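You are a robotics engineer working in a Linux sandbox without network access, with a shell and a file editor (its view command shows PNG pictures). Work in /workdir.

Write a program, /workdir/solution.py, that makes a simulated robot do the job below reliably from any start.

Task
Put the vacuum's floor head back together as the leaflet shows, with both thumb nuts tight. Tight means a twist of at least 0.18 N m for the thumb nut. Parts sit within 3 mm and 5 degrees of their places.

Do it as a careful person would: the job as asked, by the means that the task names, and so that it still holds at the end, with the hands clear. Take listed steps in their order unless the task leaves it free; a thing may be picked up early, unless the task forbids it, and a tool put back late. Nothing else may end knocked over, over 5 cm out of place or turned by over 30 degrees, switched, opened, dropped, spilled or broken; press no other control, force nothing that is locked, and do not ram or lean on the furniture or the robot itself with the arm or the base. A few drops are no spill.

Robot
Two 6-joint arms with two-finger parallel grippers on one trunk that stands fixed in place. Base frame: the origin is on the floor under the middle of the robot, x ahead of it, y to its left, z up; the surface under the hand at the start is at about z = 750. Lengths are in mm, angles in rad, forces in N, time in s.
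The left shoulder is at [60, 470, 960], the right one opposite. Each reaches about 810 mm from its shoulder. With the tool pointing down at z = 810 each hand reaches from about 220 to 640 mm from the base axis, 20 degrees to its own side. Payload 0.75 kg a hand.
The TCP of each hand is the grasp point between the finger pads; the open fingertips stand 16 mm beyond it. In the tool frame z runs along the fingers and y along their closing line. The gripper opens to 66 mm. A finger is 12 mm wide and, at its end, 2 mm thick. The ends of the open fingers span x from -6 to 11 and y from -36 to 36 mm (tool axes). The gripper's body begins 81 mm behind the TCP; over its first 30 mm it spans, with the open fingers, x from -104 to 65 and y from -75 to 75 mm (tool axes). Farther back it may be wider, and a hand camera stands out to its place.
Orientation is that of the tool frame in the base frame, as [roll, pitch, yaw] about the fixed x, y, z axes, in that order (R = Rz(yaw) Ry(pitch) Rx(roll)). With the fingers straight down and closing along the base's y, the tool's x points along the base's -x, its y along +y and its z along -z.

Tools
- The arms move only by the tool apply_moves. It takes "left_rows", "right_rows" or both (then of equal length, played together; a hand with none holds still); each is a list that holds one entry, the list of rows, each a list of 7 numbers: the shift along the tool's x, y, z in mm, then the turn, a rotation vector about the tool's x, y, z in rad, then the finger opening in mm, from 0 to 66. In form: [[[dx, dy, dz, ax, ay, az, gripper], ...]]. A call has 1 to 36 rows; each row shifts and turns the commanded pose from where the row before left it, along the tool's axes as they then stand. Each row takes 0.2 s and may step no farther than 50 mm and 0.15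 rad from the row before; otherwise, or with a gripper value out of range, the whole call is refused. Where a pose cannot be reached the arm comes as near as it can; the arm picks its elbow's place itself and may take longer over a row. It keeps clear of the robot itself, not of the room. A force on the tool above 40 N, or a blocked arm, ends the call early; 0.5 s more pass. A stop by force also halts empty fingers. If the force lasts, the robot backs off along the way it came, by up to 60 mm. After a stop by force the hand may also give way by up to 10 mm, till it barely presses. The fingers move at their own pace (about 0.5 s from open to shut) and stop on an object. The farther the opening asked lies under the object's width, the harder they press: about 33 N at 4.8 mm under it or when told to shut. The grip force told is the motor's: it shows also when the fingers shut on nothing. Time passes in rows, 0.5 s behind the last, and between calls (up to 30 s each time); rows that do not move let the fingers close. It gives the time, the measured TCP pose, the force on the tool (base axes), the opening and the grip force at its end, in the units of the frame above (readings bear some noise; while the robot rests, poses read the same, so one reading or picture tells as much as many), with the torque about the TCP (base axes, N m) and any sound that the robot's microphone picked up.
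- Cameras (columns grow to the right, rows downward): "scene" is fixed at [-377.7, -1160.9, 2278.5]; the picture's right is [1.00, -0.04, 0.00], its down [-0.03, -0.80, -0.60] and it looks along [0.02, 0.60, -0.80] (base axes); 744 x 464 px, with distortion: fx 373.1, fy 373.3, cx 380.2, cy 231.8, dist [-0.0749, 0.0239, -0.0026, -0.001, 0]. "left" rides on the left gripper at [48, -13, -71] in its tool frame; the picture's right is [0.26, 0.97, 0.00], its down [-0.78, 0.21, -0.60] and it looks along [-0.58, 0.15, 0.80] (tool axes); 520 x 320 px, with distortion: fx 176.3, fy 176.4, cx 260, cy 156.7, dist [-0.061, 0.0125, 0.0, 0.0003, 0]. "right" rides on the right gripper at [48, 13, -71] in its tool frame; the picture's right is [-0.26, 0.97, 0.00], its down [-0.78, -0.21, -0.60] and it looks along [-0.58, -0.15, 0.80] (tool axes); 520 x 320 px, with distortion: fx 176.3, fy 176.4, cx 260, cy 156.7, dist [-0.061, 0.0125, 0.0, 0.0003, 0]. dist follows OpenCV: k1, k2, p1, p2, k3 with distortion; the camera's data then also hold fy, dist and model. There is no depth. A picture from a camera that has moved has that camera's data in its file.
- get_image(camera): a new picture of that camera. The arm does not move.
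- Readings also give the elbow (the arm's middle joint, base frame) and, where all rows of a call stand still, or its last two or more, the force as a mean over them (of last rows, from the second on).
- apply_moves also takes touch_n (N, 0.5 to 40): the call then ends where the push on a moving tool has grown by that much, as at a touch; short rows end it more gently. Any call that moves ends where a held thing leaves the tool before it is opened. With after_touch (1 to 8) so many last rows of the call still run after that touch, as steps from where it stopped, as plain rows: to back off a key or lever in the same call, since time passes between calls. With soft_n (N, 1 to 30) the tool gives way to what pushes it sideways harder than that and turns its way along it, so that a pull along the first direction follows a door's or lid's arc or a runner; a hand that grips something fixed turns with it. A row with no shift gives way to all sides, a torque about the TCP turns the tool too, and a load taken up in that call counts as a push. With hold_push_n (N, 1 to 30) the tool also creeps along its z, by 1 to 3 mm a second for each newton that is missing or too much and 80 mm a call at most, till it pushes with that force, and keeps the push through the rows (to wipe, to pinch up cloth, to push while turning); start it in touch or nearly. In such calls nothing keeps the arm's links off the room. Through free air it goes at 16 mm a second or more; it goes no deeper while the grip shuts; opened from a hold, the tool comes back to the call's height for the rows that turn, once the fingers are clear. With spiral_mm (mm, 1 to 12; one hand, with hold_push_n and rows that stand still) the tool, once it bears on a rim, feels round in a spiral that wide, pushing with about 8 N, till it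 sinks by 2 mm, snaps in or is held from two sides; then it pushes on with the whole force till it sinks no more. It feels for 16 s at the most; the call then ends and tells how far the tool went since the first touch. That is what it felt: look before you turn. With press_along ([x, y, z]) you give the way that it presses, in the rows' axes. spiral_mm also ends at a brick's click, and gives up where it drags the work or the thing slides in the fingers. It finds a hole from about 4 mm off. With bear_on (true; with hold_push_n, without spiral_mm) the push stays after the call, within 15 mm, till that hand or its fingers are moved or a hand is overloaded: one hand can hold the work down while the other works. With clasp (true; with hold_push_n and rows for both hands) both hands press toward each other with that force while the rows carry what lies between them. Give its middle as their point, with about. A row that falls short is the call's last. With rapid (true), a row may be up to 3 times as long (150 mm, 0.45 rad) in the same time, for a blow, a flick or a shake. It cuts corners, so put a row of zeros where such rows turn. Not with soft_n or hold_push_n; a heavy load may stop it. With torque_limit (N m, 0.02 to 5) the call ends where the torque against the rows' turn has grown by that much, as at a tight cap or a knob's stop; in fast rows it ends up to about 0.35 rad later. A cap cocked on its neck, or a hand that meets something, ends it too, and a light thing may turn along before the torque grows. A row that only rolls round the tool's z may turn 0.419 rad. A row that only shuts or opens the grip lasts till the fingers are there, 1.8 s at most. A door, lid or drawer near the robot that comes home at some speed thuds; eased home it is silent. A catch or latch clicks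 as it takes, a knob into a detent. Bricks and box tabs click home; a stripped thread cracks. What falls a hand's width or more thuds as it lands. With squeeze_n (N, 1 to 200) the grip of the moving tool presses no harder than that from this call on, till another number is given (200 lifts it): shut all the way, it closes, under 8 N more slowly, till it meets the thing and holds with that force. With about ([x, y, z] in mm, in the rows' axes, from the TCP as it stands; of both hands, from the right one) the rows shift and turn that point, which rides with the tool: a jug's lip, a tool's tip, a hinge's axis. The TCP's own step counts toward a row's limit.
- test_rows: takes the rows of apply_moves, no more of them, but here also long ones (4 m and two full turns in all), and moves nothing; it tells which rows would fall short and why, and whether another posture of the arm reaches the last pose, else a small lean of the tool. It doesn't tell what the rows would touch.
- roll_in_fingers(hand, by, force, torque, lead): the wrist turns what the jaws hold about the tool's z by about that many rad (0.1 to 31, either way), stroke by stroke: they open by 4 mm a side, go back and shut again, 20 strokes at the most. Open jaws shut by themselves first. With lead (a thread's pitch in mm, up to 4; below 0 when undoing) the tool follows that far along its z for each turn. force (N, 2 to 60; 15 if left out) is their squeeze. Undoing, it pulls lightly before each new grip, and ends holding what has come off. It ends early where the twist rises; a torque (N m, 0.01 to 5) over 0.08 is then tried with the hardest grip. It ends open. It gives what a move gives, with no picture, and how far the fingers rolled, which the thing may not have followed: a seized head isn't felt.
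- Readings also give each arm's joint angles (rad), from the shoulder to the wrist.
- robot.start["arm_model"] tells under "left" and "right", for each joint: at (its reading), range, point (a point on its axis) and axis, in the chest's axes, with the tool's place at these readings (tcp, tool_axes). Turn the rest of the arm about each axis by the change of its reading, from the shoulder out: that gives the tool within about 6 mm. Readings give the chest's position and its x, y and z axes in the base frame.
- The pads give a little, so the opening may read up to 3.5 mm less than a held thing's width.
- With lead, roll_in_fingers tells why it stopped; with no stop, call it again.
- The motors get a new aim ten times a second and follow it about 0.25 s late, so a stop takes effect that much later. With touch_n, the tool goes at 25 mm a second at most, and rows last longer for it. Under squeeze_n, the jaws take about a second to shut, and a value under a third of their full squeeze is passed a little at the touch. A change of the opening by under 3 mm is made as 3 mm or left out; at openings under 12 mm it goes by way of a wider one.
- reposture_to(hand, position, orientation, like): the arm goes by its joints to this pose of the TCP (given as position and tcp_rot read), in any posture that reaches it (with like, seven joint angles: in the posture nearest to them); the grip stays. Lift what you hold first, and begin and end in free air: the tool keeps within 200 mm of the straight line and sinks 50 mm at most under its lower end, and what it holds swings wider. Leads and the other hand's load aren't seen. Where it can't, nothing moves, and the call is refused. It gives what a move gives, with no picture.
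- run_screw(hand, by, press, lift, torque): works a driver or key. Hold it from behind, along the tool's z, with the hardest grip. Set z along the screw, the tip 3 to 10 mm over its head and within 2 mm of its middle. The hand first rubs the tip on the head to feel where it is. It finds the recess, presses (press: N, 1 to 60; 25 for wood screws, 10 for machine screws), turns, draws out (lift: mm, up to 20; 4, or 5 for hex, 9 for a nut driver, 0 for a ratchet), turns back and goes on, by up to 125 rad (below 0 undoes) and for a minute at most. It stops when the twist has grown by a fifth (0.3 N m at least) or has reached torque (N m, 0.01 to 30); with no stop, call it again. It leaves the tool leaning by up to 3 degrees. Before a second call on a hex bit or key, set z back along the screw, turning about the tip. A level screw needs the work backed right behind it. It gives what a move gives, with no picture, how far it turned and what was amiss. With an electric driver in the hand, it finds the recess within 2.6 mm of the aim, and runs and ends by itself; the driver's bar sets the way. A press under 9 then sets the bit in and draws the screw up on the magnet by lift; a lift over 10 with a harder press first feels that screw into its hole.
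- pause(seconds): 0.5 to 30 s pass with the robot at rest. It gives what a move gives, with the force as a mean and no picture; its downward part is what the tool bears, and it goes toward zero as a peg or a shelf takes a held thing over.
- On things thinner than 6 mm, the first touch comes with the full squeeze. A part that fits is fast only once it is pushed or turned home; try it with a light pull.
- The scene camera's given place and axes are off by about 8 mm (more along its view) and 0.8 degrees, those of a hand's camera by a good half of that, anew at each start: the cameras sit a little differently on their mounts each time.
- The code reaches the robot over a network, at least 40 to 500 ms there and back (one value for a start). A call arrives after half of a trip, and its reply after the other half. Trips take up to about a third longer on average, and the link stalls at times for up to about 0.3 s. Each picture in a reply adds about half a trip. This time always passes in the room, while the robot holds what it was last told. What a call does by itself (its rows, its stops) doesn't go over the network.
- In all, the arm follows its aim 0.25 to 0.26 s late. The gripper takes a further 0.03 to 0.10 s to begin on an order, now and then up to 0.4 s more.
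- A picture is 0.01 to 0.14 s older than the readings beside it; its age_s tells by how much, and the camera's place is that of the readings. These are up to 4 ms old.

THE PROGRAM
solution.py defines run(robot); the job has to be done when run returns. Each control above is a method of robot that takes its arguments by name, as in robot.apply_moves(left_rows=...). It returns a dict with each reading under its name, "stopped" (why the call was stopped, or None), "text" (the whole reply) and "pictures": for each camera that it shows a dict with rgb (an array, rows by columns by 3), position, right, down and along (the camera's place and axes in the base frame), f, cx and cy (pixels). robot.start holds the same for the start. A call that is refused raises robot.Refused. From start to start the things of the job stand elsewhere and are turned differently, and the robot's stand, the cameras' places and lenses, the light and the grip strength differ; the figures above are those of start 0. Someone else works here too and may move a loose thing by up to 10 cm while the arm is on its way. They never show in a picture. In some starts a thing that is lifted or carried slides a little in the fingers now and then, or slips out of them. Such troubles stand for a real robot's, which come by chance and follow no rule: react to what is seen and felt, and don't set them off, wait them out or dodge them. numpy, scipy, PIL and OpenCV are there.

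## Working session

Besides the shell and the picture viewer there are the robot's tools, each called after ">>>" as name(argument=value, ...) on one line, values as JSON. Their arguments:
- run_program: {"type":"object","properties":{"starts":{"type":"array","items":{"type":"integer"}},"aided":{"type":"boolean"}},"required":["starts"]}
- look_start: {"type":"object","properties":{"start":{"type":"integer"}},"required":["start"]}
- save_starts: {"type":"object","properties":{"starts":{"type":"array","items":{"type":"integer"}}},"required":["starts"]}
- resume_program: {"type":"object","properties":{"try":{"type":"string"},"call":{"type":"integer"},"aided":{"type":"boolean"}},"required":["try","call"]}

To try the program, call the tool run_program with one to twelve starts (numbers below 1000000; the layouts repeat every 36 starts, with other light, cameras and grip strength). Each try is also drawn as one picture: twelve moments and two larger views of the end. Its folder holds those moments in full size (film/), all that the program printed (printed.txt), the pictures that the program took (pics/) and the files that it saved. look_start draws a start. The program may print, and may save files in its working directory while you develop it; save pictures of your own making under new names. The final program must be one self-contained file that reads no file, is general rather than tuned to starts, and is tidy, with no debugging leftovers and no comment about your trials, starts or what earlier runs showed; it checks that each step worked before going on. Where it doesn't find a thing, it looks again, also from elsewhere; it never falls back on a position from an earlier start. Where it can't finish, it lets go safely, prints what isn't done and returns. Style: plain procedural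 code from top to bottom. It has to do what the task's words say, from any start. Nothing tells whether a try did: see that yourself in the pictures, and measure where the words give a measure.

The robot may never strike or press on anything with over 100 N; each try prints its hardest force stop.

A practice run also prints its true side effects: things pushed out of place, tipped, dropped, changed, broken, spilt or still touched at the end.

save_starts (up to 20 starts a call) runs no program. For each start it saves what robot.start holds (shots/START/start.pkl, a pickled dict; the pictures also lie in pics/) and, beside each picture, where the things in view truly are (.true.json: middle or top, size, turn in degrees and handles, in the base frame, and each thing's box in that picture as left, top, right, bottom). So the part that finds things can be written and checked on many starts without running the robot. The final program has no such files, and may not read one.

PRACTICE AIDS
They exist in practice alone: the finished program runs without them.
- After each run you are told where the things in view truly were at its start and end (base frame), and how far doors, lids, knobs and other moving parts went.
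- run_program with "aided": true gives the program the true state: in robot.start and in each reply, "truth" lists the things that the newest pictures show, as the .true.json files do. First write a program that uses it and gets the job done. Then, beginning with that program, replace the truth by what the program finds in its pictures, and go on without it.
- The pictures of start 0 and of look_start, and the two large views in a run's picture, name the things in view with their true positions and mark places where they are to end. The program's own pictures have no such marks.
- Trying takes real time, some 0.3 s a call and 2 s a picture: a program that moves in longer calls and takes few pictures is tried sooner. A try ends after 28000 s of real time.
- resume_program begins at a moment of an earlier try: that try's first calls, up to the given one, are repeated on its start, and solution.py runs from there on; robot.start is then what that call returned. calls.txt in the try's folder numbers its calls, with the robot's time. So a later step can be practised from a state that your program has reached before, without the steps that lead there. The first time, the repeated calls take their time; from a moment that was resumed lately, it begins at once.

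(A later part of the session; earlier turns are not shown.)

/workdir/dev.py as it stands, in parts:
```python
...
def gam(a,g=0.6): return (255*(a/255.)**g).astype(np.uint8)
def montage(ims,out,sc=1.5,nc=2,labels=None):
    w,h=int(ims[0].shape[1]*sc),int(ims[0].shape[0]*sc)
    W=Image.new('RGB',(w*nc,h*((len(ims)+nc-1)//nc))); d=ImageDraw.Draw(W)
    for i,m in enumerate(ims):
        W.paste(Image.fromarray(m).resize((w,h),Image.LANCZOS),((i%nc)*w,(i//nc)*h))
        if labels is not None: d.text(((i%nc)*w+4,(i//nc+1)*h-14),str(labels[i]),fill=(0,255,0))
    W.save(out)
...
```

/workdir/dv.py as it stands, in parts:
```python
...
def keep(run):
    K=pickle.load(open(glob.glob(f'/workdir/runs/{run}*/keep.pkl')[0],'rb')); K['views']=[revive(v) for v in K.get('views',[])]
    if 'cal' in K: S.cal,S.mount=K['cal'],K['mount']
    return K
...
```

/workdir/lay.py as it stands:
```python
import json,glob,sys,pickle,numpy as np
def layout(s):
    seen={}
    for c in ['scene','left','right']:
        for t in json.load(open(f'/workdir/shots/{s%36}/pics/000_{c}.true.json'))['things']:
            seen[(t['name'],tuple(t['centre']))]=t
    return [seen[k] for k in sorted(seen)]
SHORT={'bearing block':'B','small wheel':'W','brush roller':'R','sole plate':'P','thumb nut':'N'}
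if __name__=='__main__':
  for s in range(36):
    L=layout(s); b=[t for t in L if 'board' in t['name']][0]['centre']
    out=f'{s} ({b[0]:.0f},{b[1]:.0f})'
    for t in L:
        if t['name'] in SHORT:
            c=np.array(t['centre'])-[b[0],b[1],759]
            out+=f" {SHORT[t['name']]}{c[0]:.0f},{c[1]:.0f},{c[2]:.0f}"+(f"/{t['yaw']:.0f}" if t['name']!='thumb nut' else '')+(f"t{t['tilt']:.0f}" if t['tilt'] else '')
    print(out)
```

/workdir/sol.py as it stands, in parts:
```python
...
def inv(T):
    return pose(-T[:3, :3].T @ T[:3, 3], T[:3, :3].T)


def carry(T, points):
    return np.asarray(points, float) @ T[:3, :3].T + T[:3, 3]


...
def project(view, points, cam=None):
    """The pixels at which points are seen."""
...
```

>>> run_program(starts=[36,37,38,39,40,41,42,43,44,45,46,47], aided=true)

```text
start 36: the program ran to its end; ended at 88 s after 44 calls; force stops 0; side effects: none; picture: runs/045_start36/film.png
truly, at the start (base frame, mm): bearing block middle [371.0, 345.0, 777.0], turned 52.0 degrees; small wheel middle [303.0, -333.0, 779.0], turned -46.0 degrees; bearing block middle [304.0, 74.0, 777.0], turned 138.0 degrees; small wheel middle [625.0, -118.0, 779.0], turned 130.0 degrees; brush roller middle [575.0, 250.0, 775.0], turned -178.0 degrees; sole plate middle [530.0, -295.0, 774.0], turned -90.0 degrees; thumb nut middle [343.0, -408.0, 765.0], turned -4.0 degrees; thumb nut middle [422.0, -162.0, 765.0], turned 165.0 degrees; floor head housing middle [484.0, 0.0, 781.0], turned -90.0 degrees; vacuum repair board middle [485.0, 0.0, 764.0], turned -90.0 degrees
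truly, at the end (base frame, mm): bearing block middle [371.0, 345.0, 777.0], turned 52.0 degrees; small wheel middle [303.0, -333.0, 779.0], turned -46.0 degrees; bearing block middle [304.0, 74.0, 777.0], turned 138.0 degrees; small wheel middle [625.0, -118.0, 779.0], turned 130.0 degrees; brush roller middle [575.0, 250.0, 775.0], turned -178.0 degrees; sole plate middle [530.0, -295.0, 774.0], turned -90.0 degrees; thumb nut middle [343.0, -408.0, 765.0], turned -4.0 degrees; thumb nut middle [422.0, -162.0, 765.0], turned 165.0 degrees; floor head housing middle [484.0, 0.0, 781.0], turned -90.0 degrees; vacuum repair board middle [485.0, 0.0, 764.0], turned -90.0 degrees; floor head leaflet middle [798.0, -95.0, 883.0], turned -86.0 degrees
left [491.55   8.17 758.15   0.02] [ 2.91  3.36 -3.   48.63 18.31  3.36] [ 2.27 -2.63  2.34] 00111111
right [479.52  -2.46 759.36  -0.01] [-15.25  -1.21  -3.37  18.99  53.39 -33.68] [-2.58  3.03  2.16] 0011111111011111

start 37: the program ran to its end; ended at 78 s after 44 calls; force stops 0; side effects: none; picture: runs/045_start37/film.png
truly, at the start (base frame, mm): bearing block middle [325.0, 236.0, 777.0], turned 177.0 degrees; small wheel middle [315.0, -296.0, 779.0], turned 14.0 degrees; bearing block middle [311.0, 52.0, 777.0], turned 84.0 degrees; small wheel middle [306.0, -222.0, 779.0], turned -131.0 degrees; brush roller middle [523.0, 283.0, 775.0], turned 132.0 degrees; sole plate middle [530.0, -295.0, 774.0], turned -90.0 degrees; thumb nut middle [299.0, -351.0, 765.0], turned 62.0 degrees; thumb nut middle [432.0, -429.0, 765.0], turned 55.0 degrees; floor head housing middle [484.0, 0.0, 781.0], turned -90.0 degrees; vacuum repair board middle [485.0, 0.0, 764.0], turned -90.0 degrees
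truly, at the end (base frame, mm): bearing block middle [325.0, 236.0, 777.0], turned 177.0 degrees; small wheel middle [315.0, -296.0, 779.0], turned 14.0 degrees; bearing block middle [311.0, 52.0, 777.0], turned 84.0 degrees; small wheel middle [306.0, -222.0, 779.0], turned -131.0 degrees; brush roller middle [523.0, 283.0, 775.0], turned 132.0 degrees; sole plate middle [530.0, -295.0, 774.0], turned -90.0 degrees; thumb nut middle [299.0, -351.0, 765.0], turned 62.0 degrees; thumb nut middle [432.0, -429.0, 765.0], turned 55.0 degrees; floor head housing middle [484.0, 0.0, 781.0], turned -90.0 degrees; vacuum repair board middle [485.0, 0.0, 764.0], turned -90.0 degrees; floor head leaflet middle [786.0, -49.0, 883.0], turned -89.0 degrees
left [489.38   1.85 757.76   0.01] [  2.22  -0.1    5.93   5.25 -16.95 -17.61] [-5.88  2.41 -3.2 ] 00111111
right [488.61   1.8  758.08   0.  ] [ -9.86  -1.     1.34  35.34 -31.28  14.94] [  7.17  -1.13 -11.02] 0011111101111110

start 38: the program ran to its end; ended at 83 s after 44 calls; force stops 0; side effects: none; picture: runs/045_start38/film.png
truly, at the start (base frame, mm): bearing block middle [341.0, 284.0, 777.0], turned -90.0 degrees; small wheel middle [409.0, -262.0, 779.0], turned 46.0 degrees; bearing block middle [282.0, 94.0, 768.0], turned 12.0 degrees; small wheel middle [344.0, -390.0, 779.0], turned 57.0 degrees; brush roller middle [460.0, 235.0, 775.0], turned 178.0 degrees; sole plate middle [572.0, -345.0, 772.0], turned -109.0 degrees; thumb nut middle [358.0, -190.0, 765.0], turned -143.0 degrees; thumb nut middle [318.0, -308.0, 765.0], turned -152.0 degrees; floor head housing middle [484.0, -50.0, 781.0], turned -90.0 degrees; vacuum repair board middle [485.0, -50.0, 764.0], turned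 -90.0 degrees
truly, at the end (base frame, mm): bearing block middle [341.0, 284.0, 777.0], turned -90.0 degrees; small wheel middle [409.0, -262.0, 779.0], turned 46.0 degrees; bearing block middle [282.0, 94.0, 768.0], turned 12.0 degrees; small wheel middle [344.0, -390.0, 779.0], turned 57.0 degrees; brush roller middle [460.0, 235.0, 775.0], turned 178.0 degrees; sole plate middle [572.0, -345.0, 772.0], turned -109.0 degrees; thumb nut middle [358.0, -190.0, 765.0], turned -143.0 degrees; thumb nut middle [318.0, -308.0, 765.0], turned -152.0 degrees; floor head housing middle [484.0, -50.0, 781.0], turned -90.0 degrees; vacuum repair board middle [485.0, -50.0, 764.0], turned -90.0 degrees; floor head leaflet middle [794.0, -104.0, 883.0], turned -86.0 degrees
left [489.09 -48.2  758.63   0.01] [  0.99  -4.37   9.51   7.57 -23.59  -6.28] [ 5.64 -2.87 -6.7 ] 00111111
right [491.67 -45.04 758.91   0.01] [-10.3    1.09  -8.96  48.19 -29.06   9.75] [ 2.74 -2.68 -1.46] 0011111100111110

start 39: the program ran to its end; ended at 85 s after 44 calls; force stops 0; side effects: none; picture: runs/045_start39/film.png
truly, at the start (base frame, mm): bearing block middle [402.0, 336.0, 777.0], turned 68.0 degrees; small wheel middle [372.0, 28.0, 779.0], turned 52.0 degrees; bearing block middle [371.0, 125.0, 777.0], turned 129.0 degrees; small wheel middle [362.0, -208.0, 779.0], turned -9.0 degrees; brush roller middle [580.0, 270.0, 775.0], turned -16.0 degrees; sole plate middle [580.0, -295.0, 774.0], turned -90.0 degrees; thumb nut middle [364.0, -156.0, 765.0], turned -123.0 degrees; thumb nut middle [655.0, -135.0, 765.0], turned 64.0 degrees; floor head housing middle [534.0, 0.0, 781.0], turned -90.0 degrees; vacuum repair board middle [535.0, 0.0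, 764.0], turned -90.0 degrees
truly, at the end (base frame, mm): bearing block middle [402.0, 336.0, 777.0], turned 68.0 degrees; small wheel middle [372.0, 28.0, 779.0], turned 52.0 degrees; small wheel middle [362.0, -208.0, 779.0], turned -9.0 degrees; brush roller middle [580.0, 270.0, 775.0], turned -16.0 degrees; sole plate middle [580.0, -295.0, 774.0], turned -90.0 degrees; thumb nut middle [655.0, -135.0, 765.0], turned 64.0 degrees; floor head housing middle [534.0, 0.0, 781.0], turned -90.0 degrees; vacuum repair board middle [535.0, 0.0, 764.0], turned -90.0 degrees; floor head leaflet middle [849.0, -66.0, 883.0], turned -86.0 degrees
left [540.01  -5.01 759.19  -0.  ] [  5.17  -4.21   4.75 -39.3  -41.86  66.96] [ 5.4  -2.04 -5.38] 00111110
right [544.39   1.82 759.59   0.  ] [-21.14  -5.14   1.49  56.06 -35.97  62.02] [ 2.32 -3.51 -4.21] 0011111001110110

start 40: the program ran to its end; ended at 93 s after 44 calls; force stops 0; side effects: none; picture: runs/045_start40/film.png
truly, at the start (base frame, mm): bearing block middle [346.0, 14.0, 777.0], turned 178.0 degrees; small wheel middle [369.0, -382.0, 779.0], turned 124.0 degrees; bearing block middle [313.0, 188.0, 777.0], turned 29.0 degrees; small wheel middle [347.0, -99.0, 779.0], turned 139.0 degrees; brush roller middle [435.0, 286.0, 775.0], turned -46.0 degrees; sole plate middle [530.0, -245.0, 774.0], turned -90.0 degrees; thumb nut middle [432.0, -207.0, 765.0], turned -180.0 degrees; thumb nut middle [379.0, -309.0, 765.0], turned -61.0 degrees; floor head housing middle [483.0, 50.0, 781.0], turned -90.0 degrees; vacuum repair board middle [485.0, 50.0, 764.0], turned -90.0 degrees
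truly, at the end (base frame, mm): bearing block middle [346.0, 14.0, 777.0], turned 178.0 degrees; small wheel middle [369.0, -382.0, 779.0], turned 124.0 degrees; bearing block middle [313.0, 188.0, 777.0], turned 29.0 degrees; small wheel middle [347.0, -99.0, 779.0], turned 139.0 degrees; brush roller middle [435.0, 286.0, 775.0], turned -46.0 degrees; sole plate middle [530.0, -245.0, 774.0], turned -90.0 degrees; thumb nut middle [432.0, -207.0, 765.0], turned -180.0 degrees; thumb nut middle [379.0, -309.0, 765.0], turned -61.0 degrees; floor head housing middle [483.0, 50.0, 781.0], turned -90.0 degrees; vacuum repair board middle [485.0, 50.0, 764.0], turned -90.0 degrees; floor head leaflet middle [792.0, -37.0, 883.0], turned -92.0 degrees
left [486.46  43.93 757.48  -0.01] [  2.13   0.62   0.62 -37.6  -21.27 -82.48] [ 1.75 -2.16 -3.92] 00111110
right [491.19  51.7  754.34   0.  ] [-47.22  -8.01  18.57 123.65 -40.53  17.48] [ 2.78 -0.15  0.96] 0011111000110100

start 41: the program ran to its end; ended at 81 s after 44 calls; force stops 0; side effects: none; picture: runs/045_start41/film.png
truly, at the start (base frame, mm): bearing block middle [331.0, 259.0, 777.0], turned 29.0 degrees; small wheel middle [624.0, -260.0, 779.0], turned 165.0 degrees; bearing block middle [334.0, 101.0, 777.0], turned 29.0 degrees; small wheel middle [411.0, -172.0, 779.0], turned 33.0 degrees; brush roller middle [519.0, 425.0, 775.0], turned 134.0 degrees; sole plate middle [530.0, -245.0, 774.0], turned -90.0 degrees; thumb nut middle [300.0, -347.0, 765.0], turned 138.0 degrees; thumb nut middle [289.0, -285.0, 761.0], turned 151.0 degrees; floor head housing middle [484.0, 50.0, 781.0], turned -90.0 degrees; vacuum repair board middle [485.0, 50.0, 764.0], turned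 -90.0 degrees
truly, at the end (base frame, mm): bearing block middle [331.0, 259.0, 777.0], turned 29.0 degrees; small wheel middle [624.0, -260.0, 779.0], turned 165.0 degrees; bearing block middle [334.0, 101.0, 777.0], turned 29.0 degrees; small wheel middle [411.0, -172.0, 779.0], turned 33.0 degrees; brush roller middle [519.0, 425.0, 775.0], turned 134.0 degrees; sole plate middle [530.0, -245.0, 774.0], turned -90.0 degrees; thumb nut middle [300.0, -347.0, 765.0], turned 138.0 degrees; thumb nut middle [289.0, -285.0, 761.0], turned 151.0 degrees; floor head housing middle [484.0, 50.0, 781.0], turned -90.0 degrees; vacuum repair board middle [485.0, 50.0, 764.0], turned -90.0 degrees; floor head leaflet middle [794.0, -1.0, 883.0], turned -88.0 degrees
left [484.3   38.36 759.26  -0.02] [  3.39  -7.84   5.15 -66.22 -40.57 -54.34] [ 1.9   2.31 -6.49] 00100110
right [490.72  46.64 759.46  -0.01] [ -4.98  -0.92   2.09  -5.19 -11.75   7.25] [-1.12 -3.57  0.32] 0010011011011111

start 42: the program ran to its end; ended at 104 s after 44 calls; force stops 0; side effects: none; picture: runs/045_start42/film.png
truly, at the start (base frame, mm): bearing block middle [388.0, 339.0, 777.0], turned 164.0 degrees; small wheel middle [397.0, 88.0, 779.0], turned 155.0 degrees; bearing block middle [408.0, 406.0, 777.0], turned -176.0 degrees; small wheel middle [477.0, -290.0, 779.0], turned -13.0 degrees; brush roller middle [579.0, 298.0, 775.0], turned -50.0 degrees; sole plate middle [580.0, -245.0, 774.0], turned -90.0 degrees; thumb nut middle [335.0, -303.0, 759.0], turned 66.0 degrees; thumb nut middle [451.0, -367.0, 765.0], turned -31.0 degrees; floor head housing middle [534.0, 50.0, 781.0], turned -90.0 degrees; vacuum repair board middle [535.0, 50.0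, 764.0], turned -90.0 degrees
truly, at the end (base frame, mm): bearing block middle [388.0, 339.0, 777.0], turned 164.0 degrees; small wheel middle [397.0, 88.0, 779.0], turned 155.0 degrees; bearing block middle [408.0, 406.0, 777.0], turned -176.0 degrees; small wheel middle [477.0, -290.0, 779.0], turned -13.0 degrees; brush roller middle [579.0, 298.0, 775.0], turned -50.0 degrees; sole plate middle [580.0, -245.0, 774.0], turned -90.0 degrees; thumb nut middle [335.0, -303.0, 759.0], turned 66.0 degrees; thumb nut middle [451.0, -367.0, 765.0], turned -31.0 degrees; floor head housing middle [534.0, 50.0, 781.0], turned -90.0 degrees; vacuum repair board middle [535.0, 50.0, 764.0], turned -90.0 degrees; floor head leaflet middle [834.0, -28.0, 883.0], turned -91.0 degrees
left [523.17  35.66 756.67  -0.04] [-43.79   0.56 -18.    40.74  15.81  -1.91] [4.48 3.88 0.06] 00111110
right [537.24  49.85 757.87  -0.  ] [ 11.26   9.31 -13.38 -40.55   7.79 -33.15] [-5.99  0.72  5.13] 0011111011111111

start 43: the program ran to its end; ended at 89 s after 44 calls; force stops 0; side effects: none; picture: runs/045_start43/film.png
truly, at the start (base frame, mm): small wheel middle [343.0, -163.0, 779.0], turned -93.0 degrees; bearing block middle [316.0, -16.0, 777.0], turned 124.0 degrees; small wheel middle [313.0, -399.0, 779.0], turned -134.0 degrees; brush roller middle [525.0, 320.0, 775.0], turned 62.0 degrees; sole plate middle [600.0, -341.0, 766.0], turned -87.0 degrees; thumb nut middle [619.0, -184.0, 765.0], turned 15.0 degrees; thumb nut middle [338.0, -217.0, 765.0], turned 163.0 degrees; floor head housing middle [484.0, -50.0, 781.0], turned -90.0 degrees; vacuum repair board middle [485.0, -50.0, 764.0], turned -90.0 degrees
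truly, at the end (base frame, mm): small wheel middle [343.0, -163.0, 779.0], turned -93.0 degrees; bearing block middle [316.0, -16.0, 777.0], turned 124.0 degrees; small wheel middle [313.0, -399.0, 779.0], turned -134.0 degrees; brush roller middle [525.0, 320.0, 775.0], turned 62.0 degrees; sole plate middle [600.0, -341.0, 766.0], turned -87.0 degrees; thumb nut middle [619.0, -184.0, 765.0], turned 15.0 degrees; thumb nut middle [338.0, -217.0, 765.0], turned 163.0 degrees; floor head housing middle [484.0, -50.0, 781.0], turned -90.0 degrees; vacuum repair board middle [485.0, -50.0, 764.0], turned -90.0 degrees; floor head leaflet middle [780.0, -100.0, 883.0], turned -90.0 degrees
left [488.07 -51.61 758.35   0.  ] [ 10.02   1.14  -4.77 -26.2   -2.48  36.82] [-5.17  2.06  8.22] 00111111
right [478.69 -58.84 758.28  -0.01] [-13.59   2.64  -1.97 -32.03  14.15  17.73] [4.58 0.53 1.84] 0011111100100010

start 44: the program ran to its end; ended at 84 s after 44 calls; force stops 0; side effects: none; picture: runs/045_start44/film.png
truly, at the start (base frame, mm): bearing block middle [366.0, 327.0, 777.0], turned 132.0 degrees; small wheel middle [318.0, 24.0, 779.0], turned -115.0 degrees; bearing block middle [304.0, 347.0, 777.0], turned -151.0 degrees; small wheel middle [306.0, -287.0, 779.0], turned -164.0 degrees; brush roller middle [567.0, 378.0, 775.0], turned 70.0 degrees; sole plate middle [530.0, -245.0, 774.0], turned -90.0 degrees; thumb nut middle [371.0, -204.0, 765.0], turned -167.0 degrees; thumb nut middle [286.0, -162.0, 760.0], turned -131.0 degrees; floor head housing middle [484.0, 50.0, 781.0], turned -90.0 degrees; vacuum repair board middle [485.0, 50.0, 764.0], turned -90.0 degrees
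truly, at the end (base frame, mm): bearing block middle [366.0, 327.0, 777.0], turned 132.0 degrees; small wheel middle [318.0, 24.0, 779.0], turned -115.0 degrees; bearing block middle [304.0, 347.0, 777.0], turned -151.0 degrees; small wheel middle [306.0, -287.0, 779.0], turned -164.0 degrees; brush roller middle [567.0, 378.0, 775.0], turned 70.0 degrees; sole plate middle [530.0, -245.0, 774.0], turned -90.0 degrees; thumb nut middle [371.0, -204.0, 765.0], turned -167.0 degrees; thumb nut middle [286.0, -162.0, 760.0], turned -131.0 degrees; floor head housing middle [484.0, 50.0, 781.0], turned -90.0 degrees; vacuum repair board middle [485.0, 50.0, 764.0], turned -90.0 degrees; floor head leaflet middle [802.0, -54.0, 883.0], turned -90.0 degrees
left [488.37  48.81 757.39   0.  ] [  2.01   4.28  -6.82  -4.97  -3.44 -13.81] [ 9.89  1.24 -1.77] 00111110
right [486.3   47.87 757.59  -0.  ] [ 12.31  -1.37   4.65 -42.67  -1.85  15.47] [-0.11  5.5  -2.44] 0011111011011100

start 45: the program ran to its end; ended at 81 s after 44 calls; force stops 0; side effects: none; picture: runs/045_start45/film.png
truly, at the start (base frame, mm): bearing block middle [302.0, 108.0, 777.0], turned 93.0 degrees; small wheel middle [399.0, -111.0, 779.0], turned -175.0 degrees; bearing block middle [303.0, 265.0, 777.0], turned -102.0 degrees; small wheel middle [314.0, -300.0, 779.0], turned 66.0 degrees; brush roller middle [550.0, 408.0, 775.0], turned 97.0 degrees; sole plate middle [530.0, -245.0, 774.0], turned -90.0 degrees; thumb nut middle [399.0, -377.0, 765.0], turned -113.0 degrees; thumb nut middle [431.0, -164.0, 765.0], turned 54.0 degrees; floor head housing middle [484.0, 50.0, 781.0], turned -90.0 degrees; vacuum repair board middle [485.0, 50.0, 764.0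], turned -90.0 degrees
truly, at the end (base frame, mm): bearing block middle [302.0, 108.0, 777.0], turned 93.0 degrees; small wheel middle [399.0, -111.0, 779.0], turned -175.0 degrees; bearing block middle [303.0, 265.0, 777.0], turned -102.0 degrees; small wheel middle [314.0, -300.0, 779.0], turned 66.0 degrees; brush roller middle [550.0, 408.0, 775.0], turned 97.0 degrees; sole plate middle [530.0, -245.0, 774.0], turned -90.0 degrees; thumb nut middle [399.0, -377.0, 765.0], turned -113.0 degrees; thumb nut middle [431.0, -164.0, 765.0], turned 54.0 degrees; floor head housing middle [484.0, 50.0, 781.0], turned -90.0 degrees; vacuum repair board middle [485.0, 50.0, 764.0], turned -90.0 degrees; floor head leaflet middle [780.0, 0.0, 883.0], turned -90.0 degrees
left [486.36  47.68 757.55  -0.  ] [  2.12  -2.79   5.74 -16.81 -20.43   8.94] [ 2.92  3.94 -6.47] 00111111
right [485.48  48.59 757.86  -0.01] [-9.86 -6.58  9.38 10.7  22.54 46.73] [-3.34 -0.8   5.17] 0011111111010110

start 46: the program ran to its end; ended at 87 s after 44 calls; force stops 0; side effects: none; picture: runs/045_start46/film.png
truly, at the start (base frame, mm): bearing block middle [359.0, 286.0, 777.0], turned -168.0 degrees; small wheel middle [309.0, -390.0, 779.0], turned -117.0 degrees; bearing block middle [310.0, 78.0, 777.0], turned 147.0 degrees; small wheel middle [356.0, -455.0, 779.0], turned -1.0 degrees; brush roller middle [380.0, 295.0, 775.0], turned 102.0 degrees; sole plate middle [530.0, -345.0, 774.0], turned -90.0 degrees; thumb nut middle [621.0, -208.0, 765.0], turned 9.0 degrees; thumb nut middle [616.0, -157.0, 765.0], turned 29.0 degrees; floor head housing middle [484.0, -50.0, 781.0], turned -90.0 degrees; vacuum repair board middle [485.0,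 -50.0, 764.0], turned -90.0 degrees
truly, at the end (base frame, mm): bearing block middle [359.0, 286.0, 777.0], turned -168.0 degrees; small wheel middle [309.0, -390.0, 779.0], turned -117.0 degrees; small wheel middle [356.0, -455.0, 779.0], turned -1.0 degrees; brush roller middle [380.0, 295.0, 775.0], turned 102.0 degrees; sole plate middle [530.0, -345.0, 774.0], turned -90.0 degrees; thumb nut middle [621.0, -208.0, 765.0], turned 9.0 degrees; thumb nut middle [616.0, -157.0, 765.0], turned 29.0 degrees; floor head housing middle [484.0, -50.0, 781.0], turned -90.0 degrees; vacuum repair board middle [485.0, -50.0, 764.0], turned -90.0 degrees; floor head leaflet middle [797.0, -141.0, 883.0], turned -94.0 degrees
left [489.19 -61.67 760.77  -0.01] [  7.74  -2.64  -7.65 -76.92 -42.11 -67.62] [ 4.55 -2.43  0.76] 00111110
right [502.69 -50.53 761.31   0.01] [-39.62  -4.83  -0.49  50.54 -47.32 -49.95] [0.83 1.03 4.45] 0011111000000000

start 47: the program ran to its end; ended at 94 s after 44 calls; force stops 0; side effects: none; picture: runs/045_start47/film.png
truly, at the start (base frame, mm): bearing block middle [321.0, -33.0, 777.0], turned 57.0 degrees; small wheel middle [425.0, -118.0, 779.0], turned -28.0 degrees; bearing block middle [342.0, 64.0, 777.0], turned 11.0 degrees; small wheel middle [615.0, -42.0, 779.0], turned -173.0 degrees; brush roller middle [430.0, 401.0, 775.0], turned -118.0 degrees; sole plate middle [530.0, -245.0, 774.0], turned -90.0 degrees; thumb nut middle [289.0, -228.0, 762.0], turned 115.0 degrees; thumb nut middle [375.0, -378.0, 765.0], turned -147.0 degrees; floor head housing middle [484.0, 50.0, 781.0], turned -90.0 degrees; vacuum repair board middle [485.0, 50.0, 764.0], turned -90.0 degrees
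truly, at the end (base frame, mm): bearing block middle [321.0, -33.0, 777.0], turned 57.0 degrees; small wheel middle [425.0, -118.0, 779.0], turned -28.0 degrees; bearing block middle [342.0, 64.0, 777.0], turned 11.0 degrees; small wheel middle [615.0, -42.0, 779.0], turned -173.0 degrees; brush roller middle [430.0, 401.0, 775.0], turned -118.0 degrees; sole plate middle [530.0, -245.0, 774.0], turned -90.0 degrees; thumb nut middle [289.0, -228.0, 762.0], turned 115.0 degrees; thumb nut middle [375.0, -378.0, 765.0], turned -147.0 degrees; floor head housing middle [484.0, 50.0, 781.0], turned -90.0 degrees; vacuum repair board middle [485.0, 50.0, 764.0], turned -90.0 degrees; floor head leaflet middle [787.0, -10.0, 883.0], turned -92.0 degrees
left [492.62  60.63 760.39   0.03] [ 10.77   3.3  -10.23  45.53  28.64 -26.86] [-6.88 -2.83  5.71] 00111111
right [472.72  39.56 759.95  -0.02] [ -8.15 -10.05   8.74  -7.59  44.19  -7.63] [-3.2  -1.4   6.44] 0011111100000001
```

```bash
cd /workdir && cat > t9.py <<'EOF'
from dv import *
def grid_overlay(v,sc=1):
    im=cv2.resize(gam(v.rgb,.75),None,fx=sc,fy=sc)
    P=np.mgrid[-150:151:50,-400:401:50,0:1].reshape(3,-1).T
    for u in project(v,P)[(carry(inv(v.cam),P)[:,2]>30)]: cv2.circle(im,tuple(((u+.5)*sc).round().astype(int).tolist()),1,(0,255,0),-1)
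    return im
if __name__=='__main__':
    V=[v for r in sys.argv[1].split(',') for v in keep(r)['views'][int(sys.argv[2]):int(sys.argv[3])]]
    montage([grid_overlay(v) for v in V],'pics/a.png',.95,4,[f'{i} {v.hand} {v.located}' for i,v in enumerate(V)])
EOF
python t9.py 045_start46,045_start47 8 16; ls runs/045_start46/pics | head -8
```

```text
000_left.json
000_left.png
000_right.json
000_right.png
000_scene.json
000_scene.png
001_scene.json
001_scene.png
```

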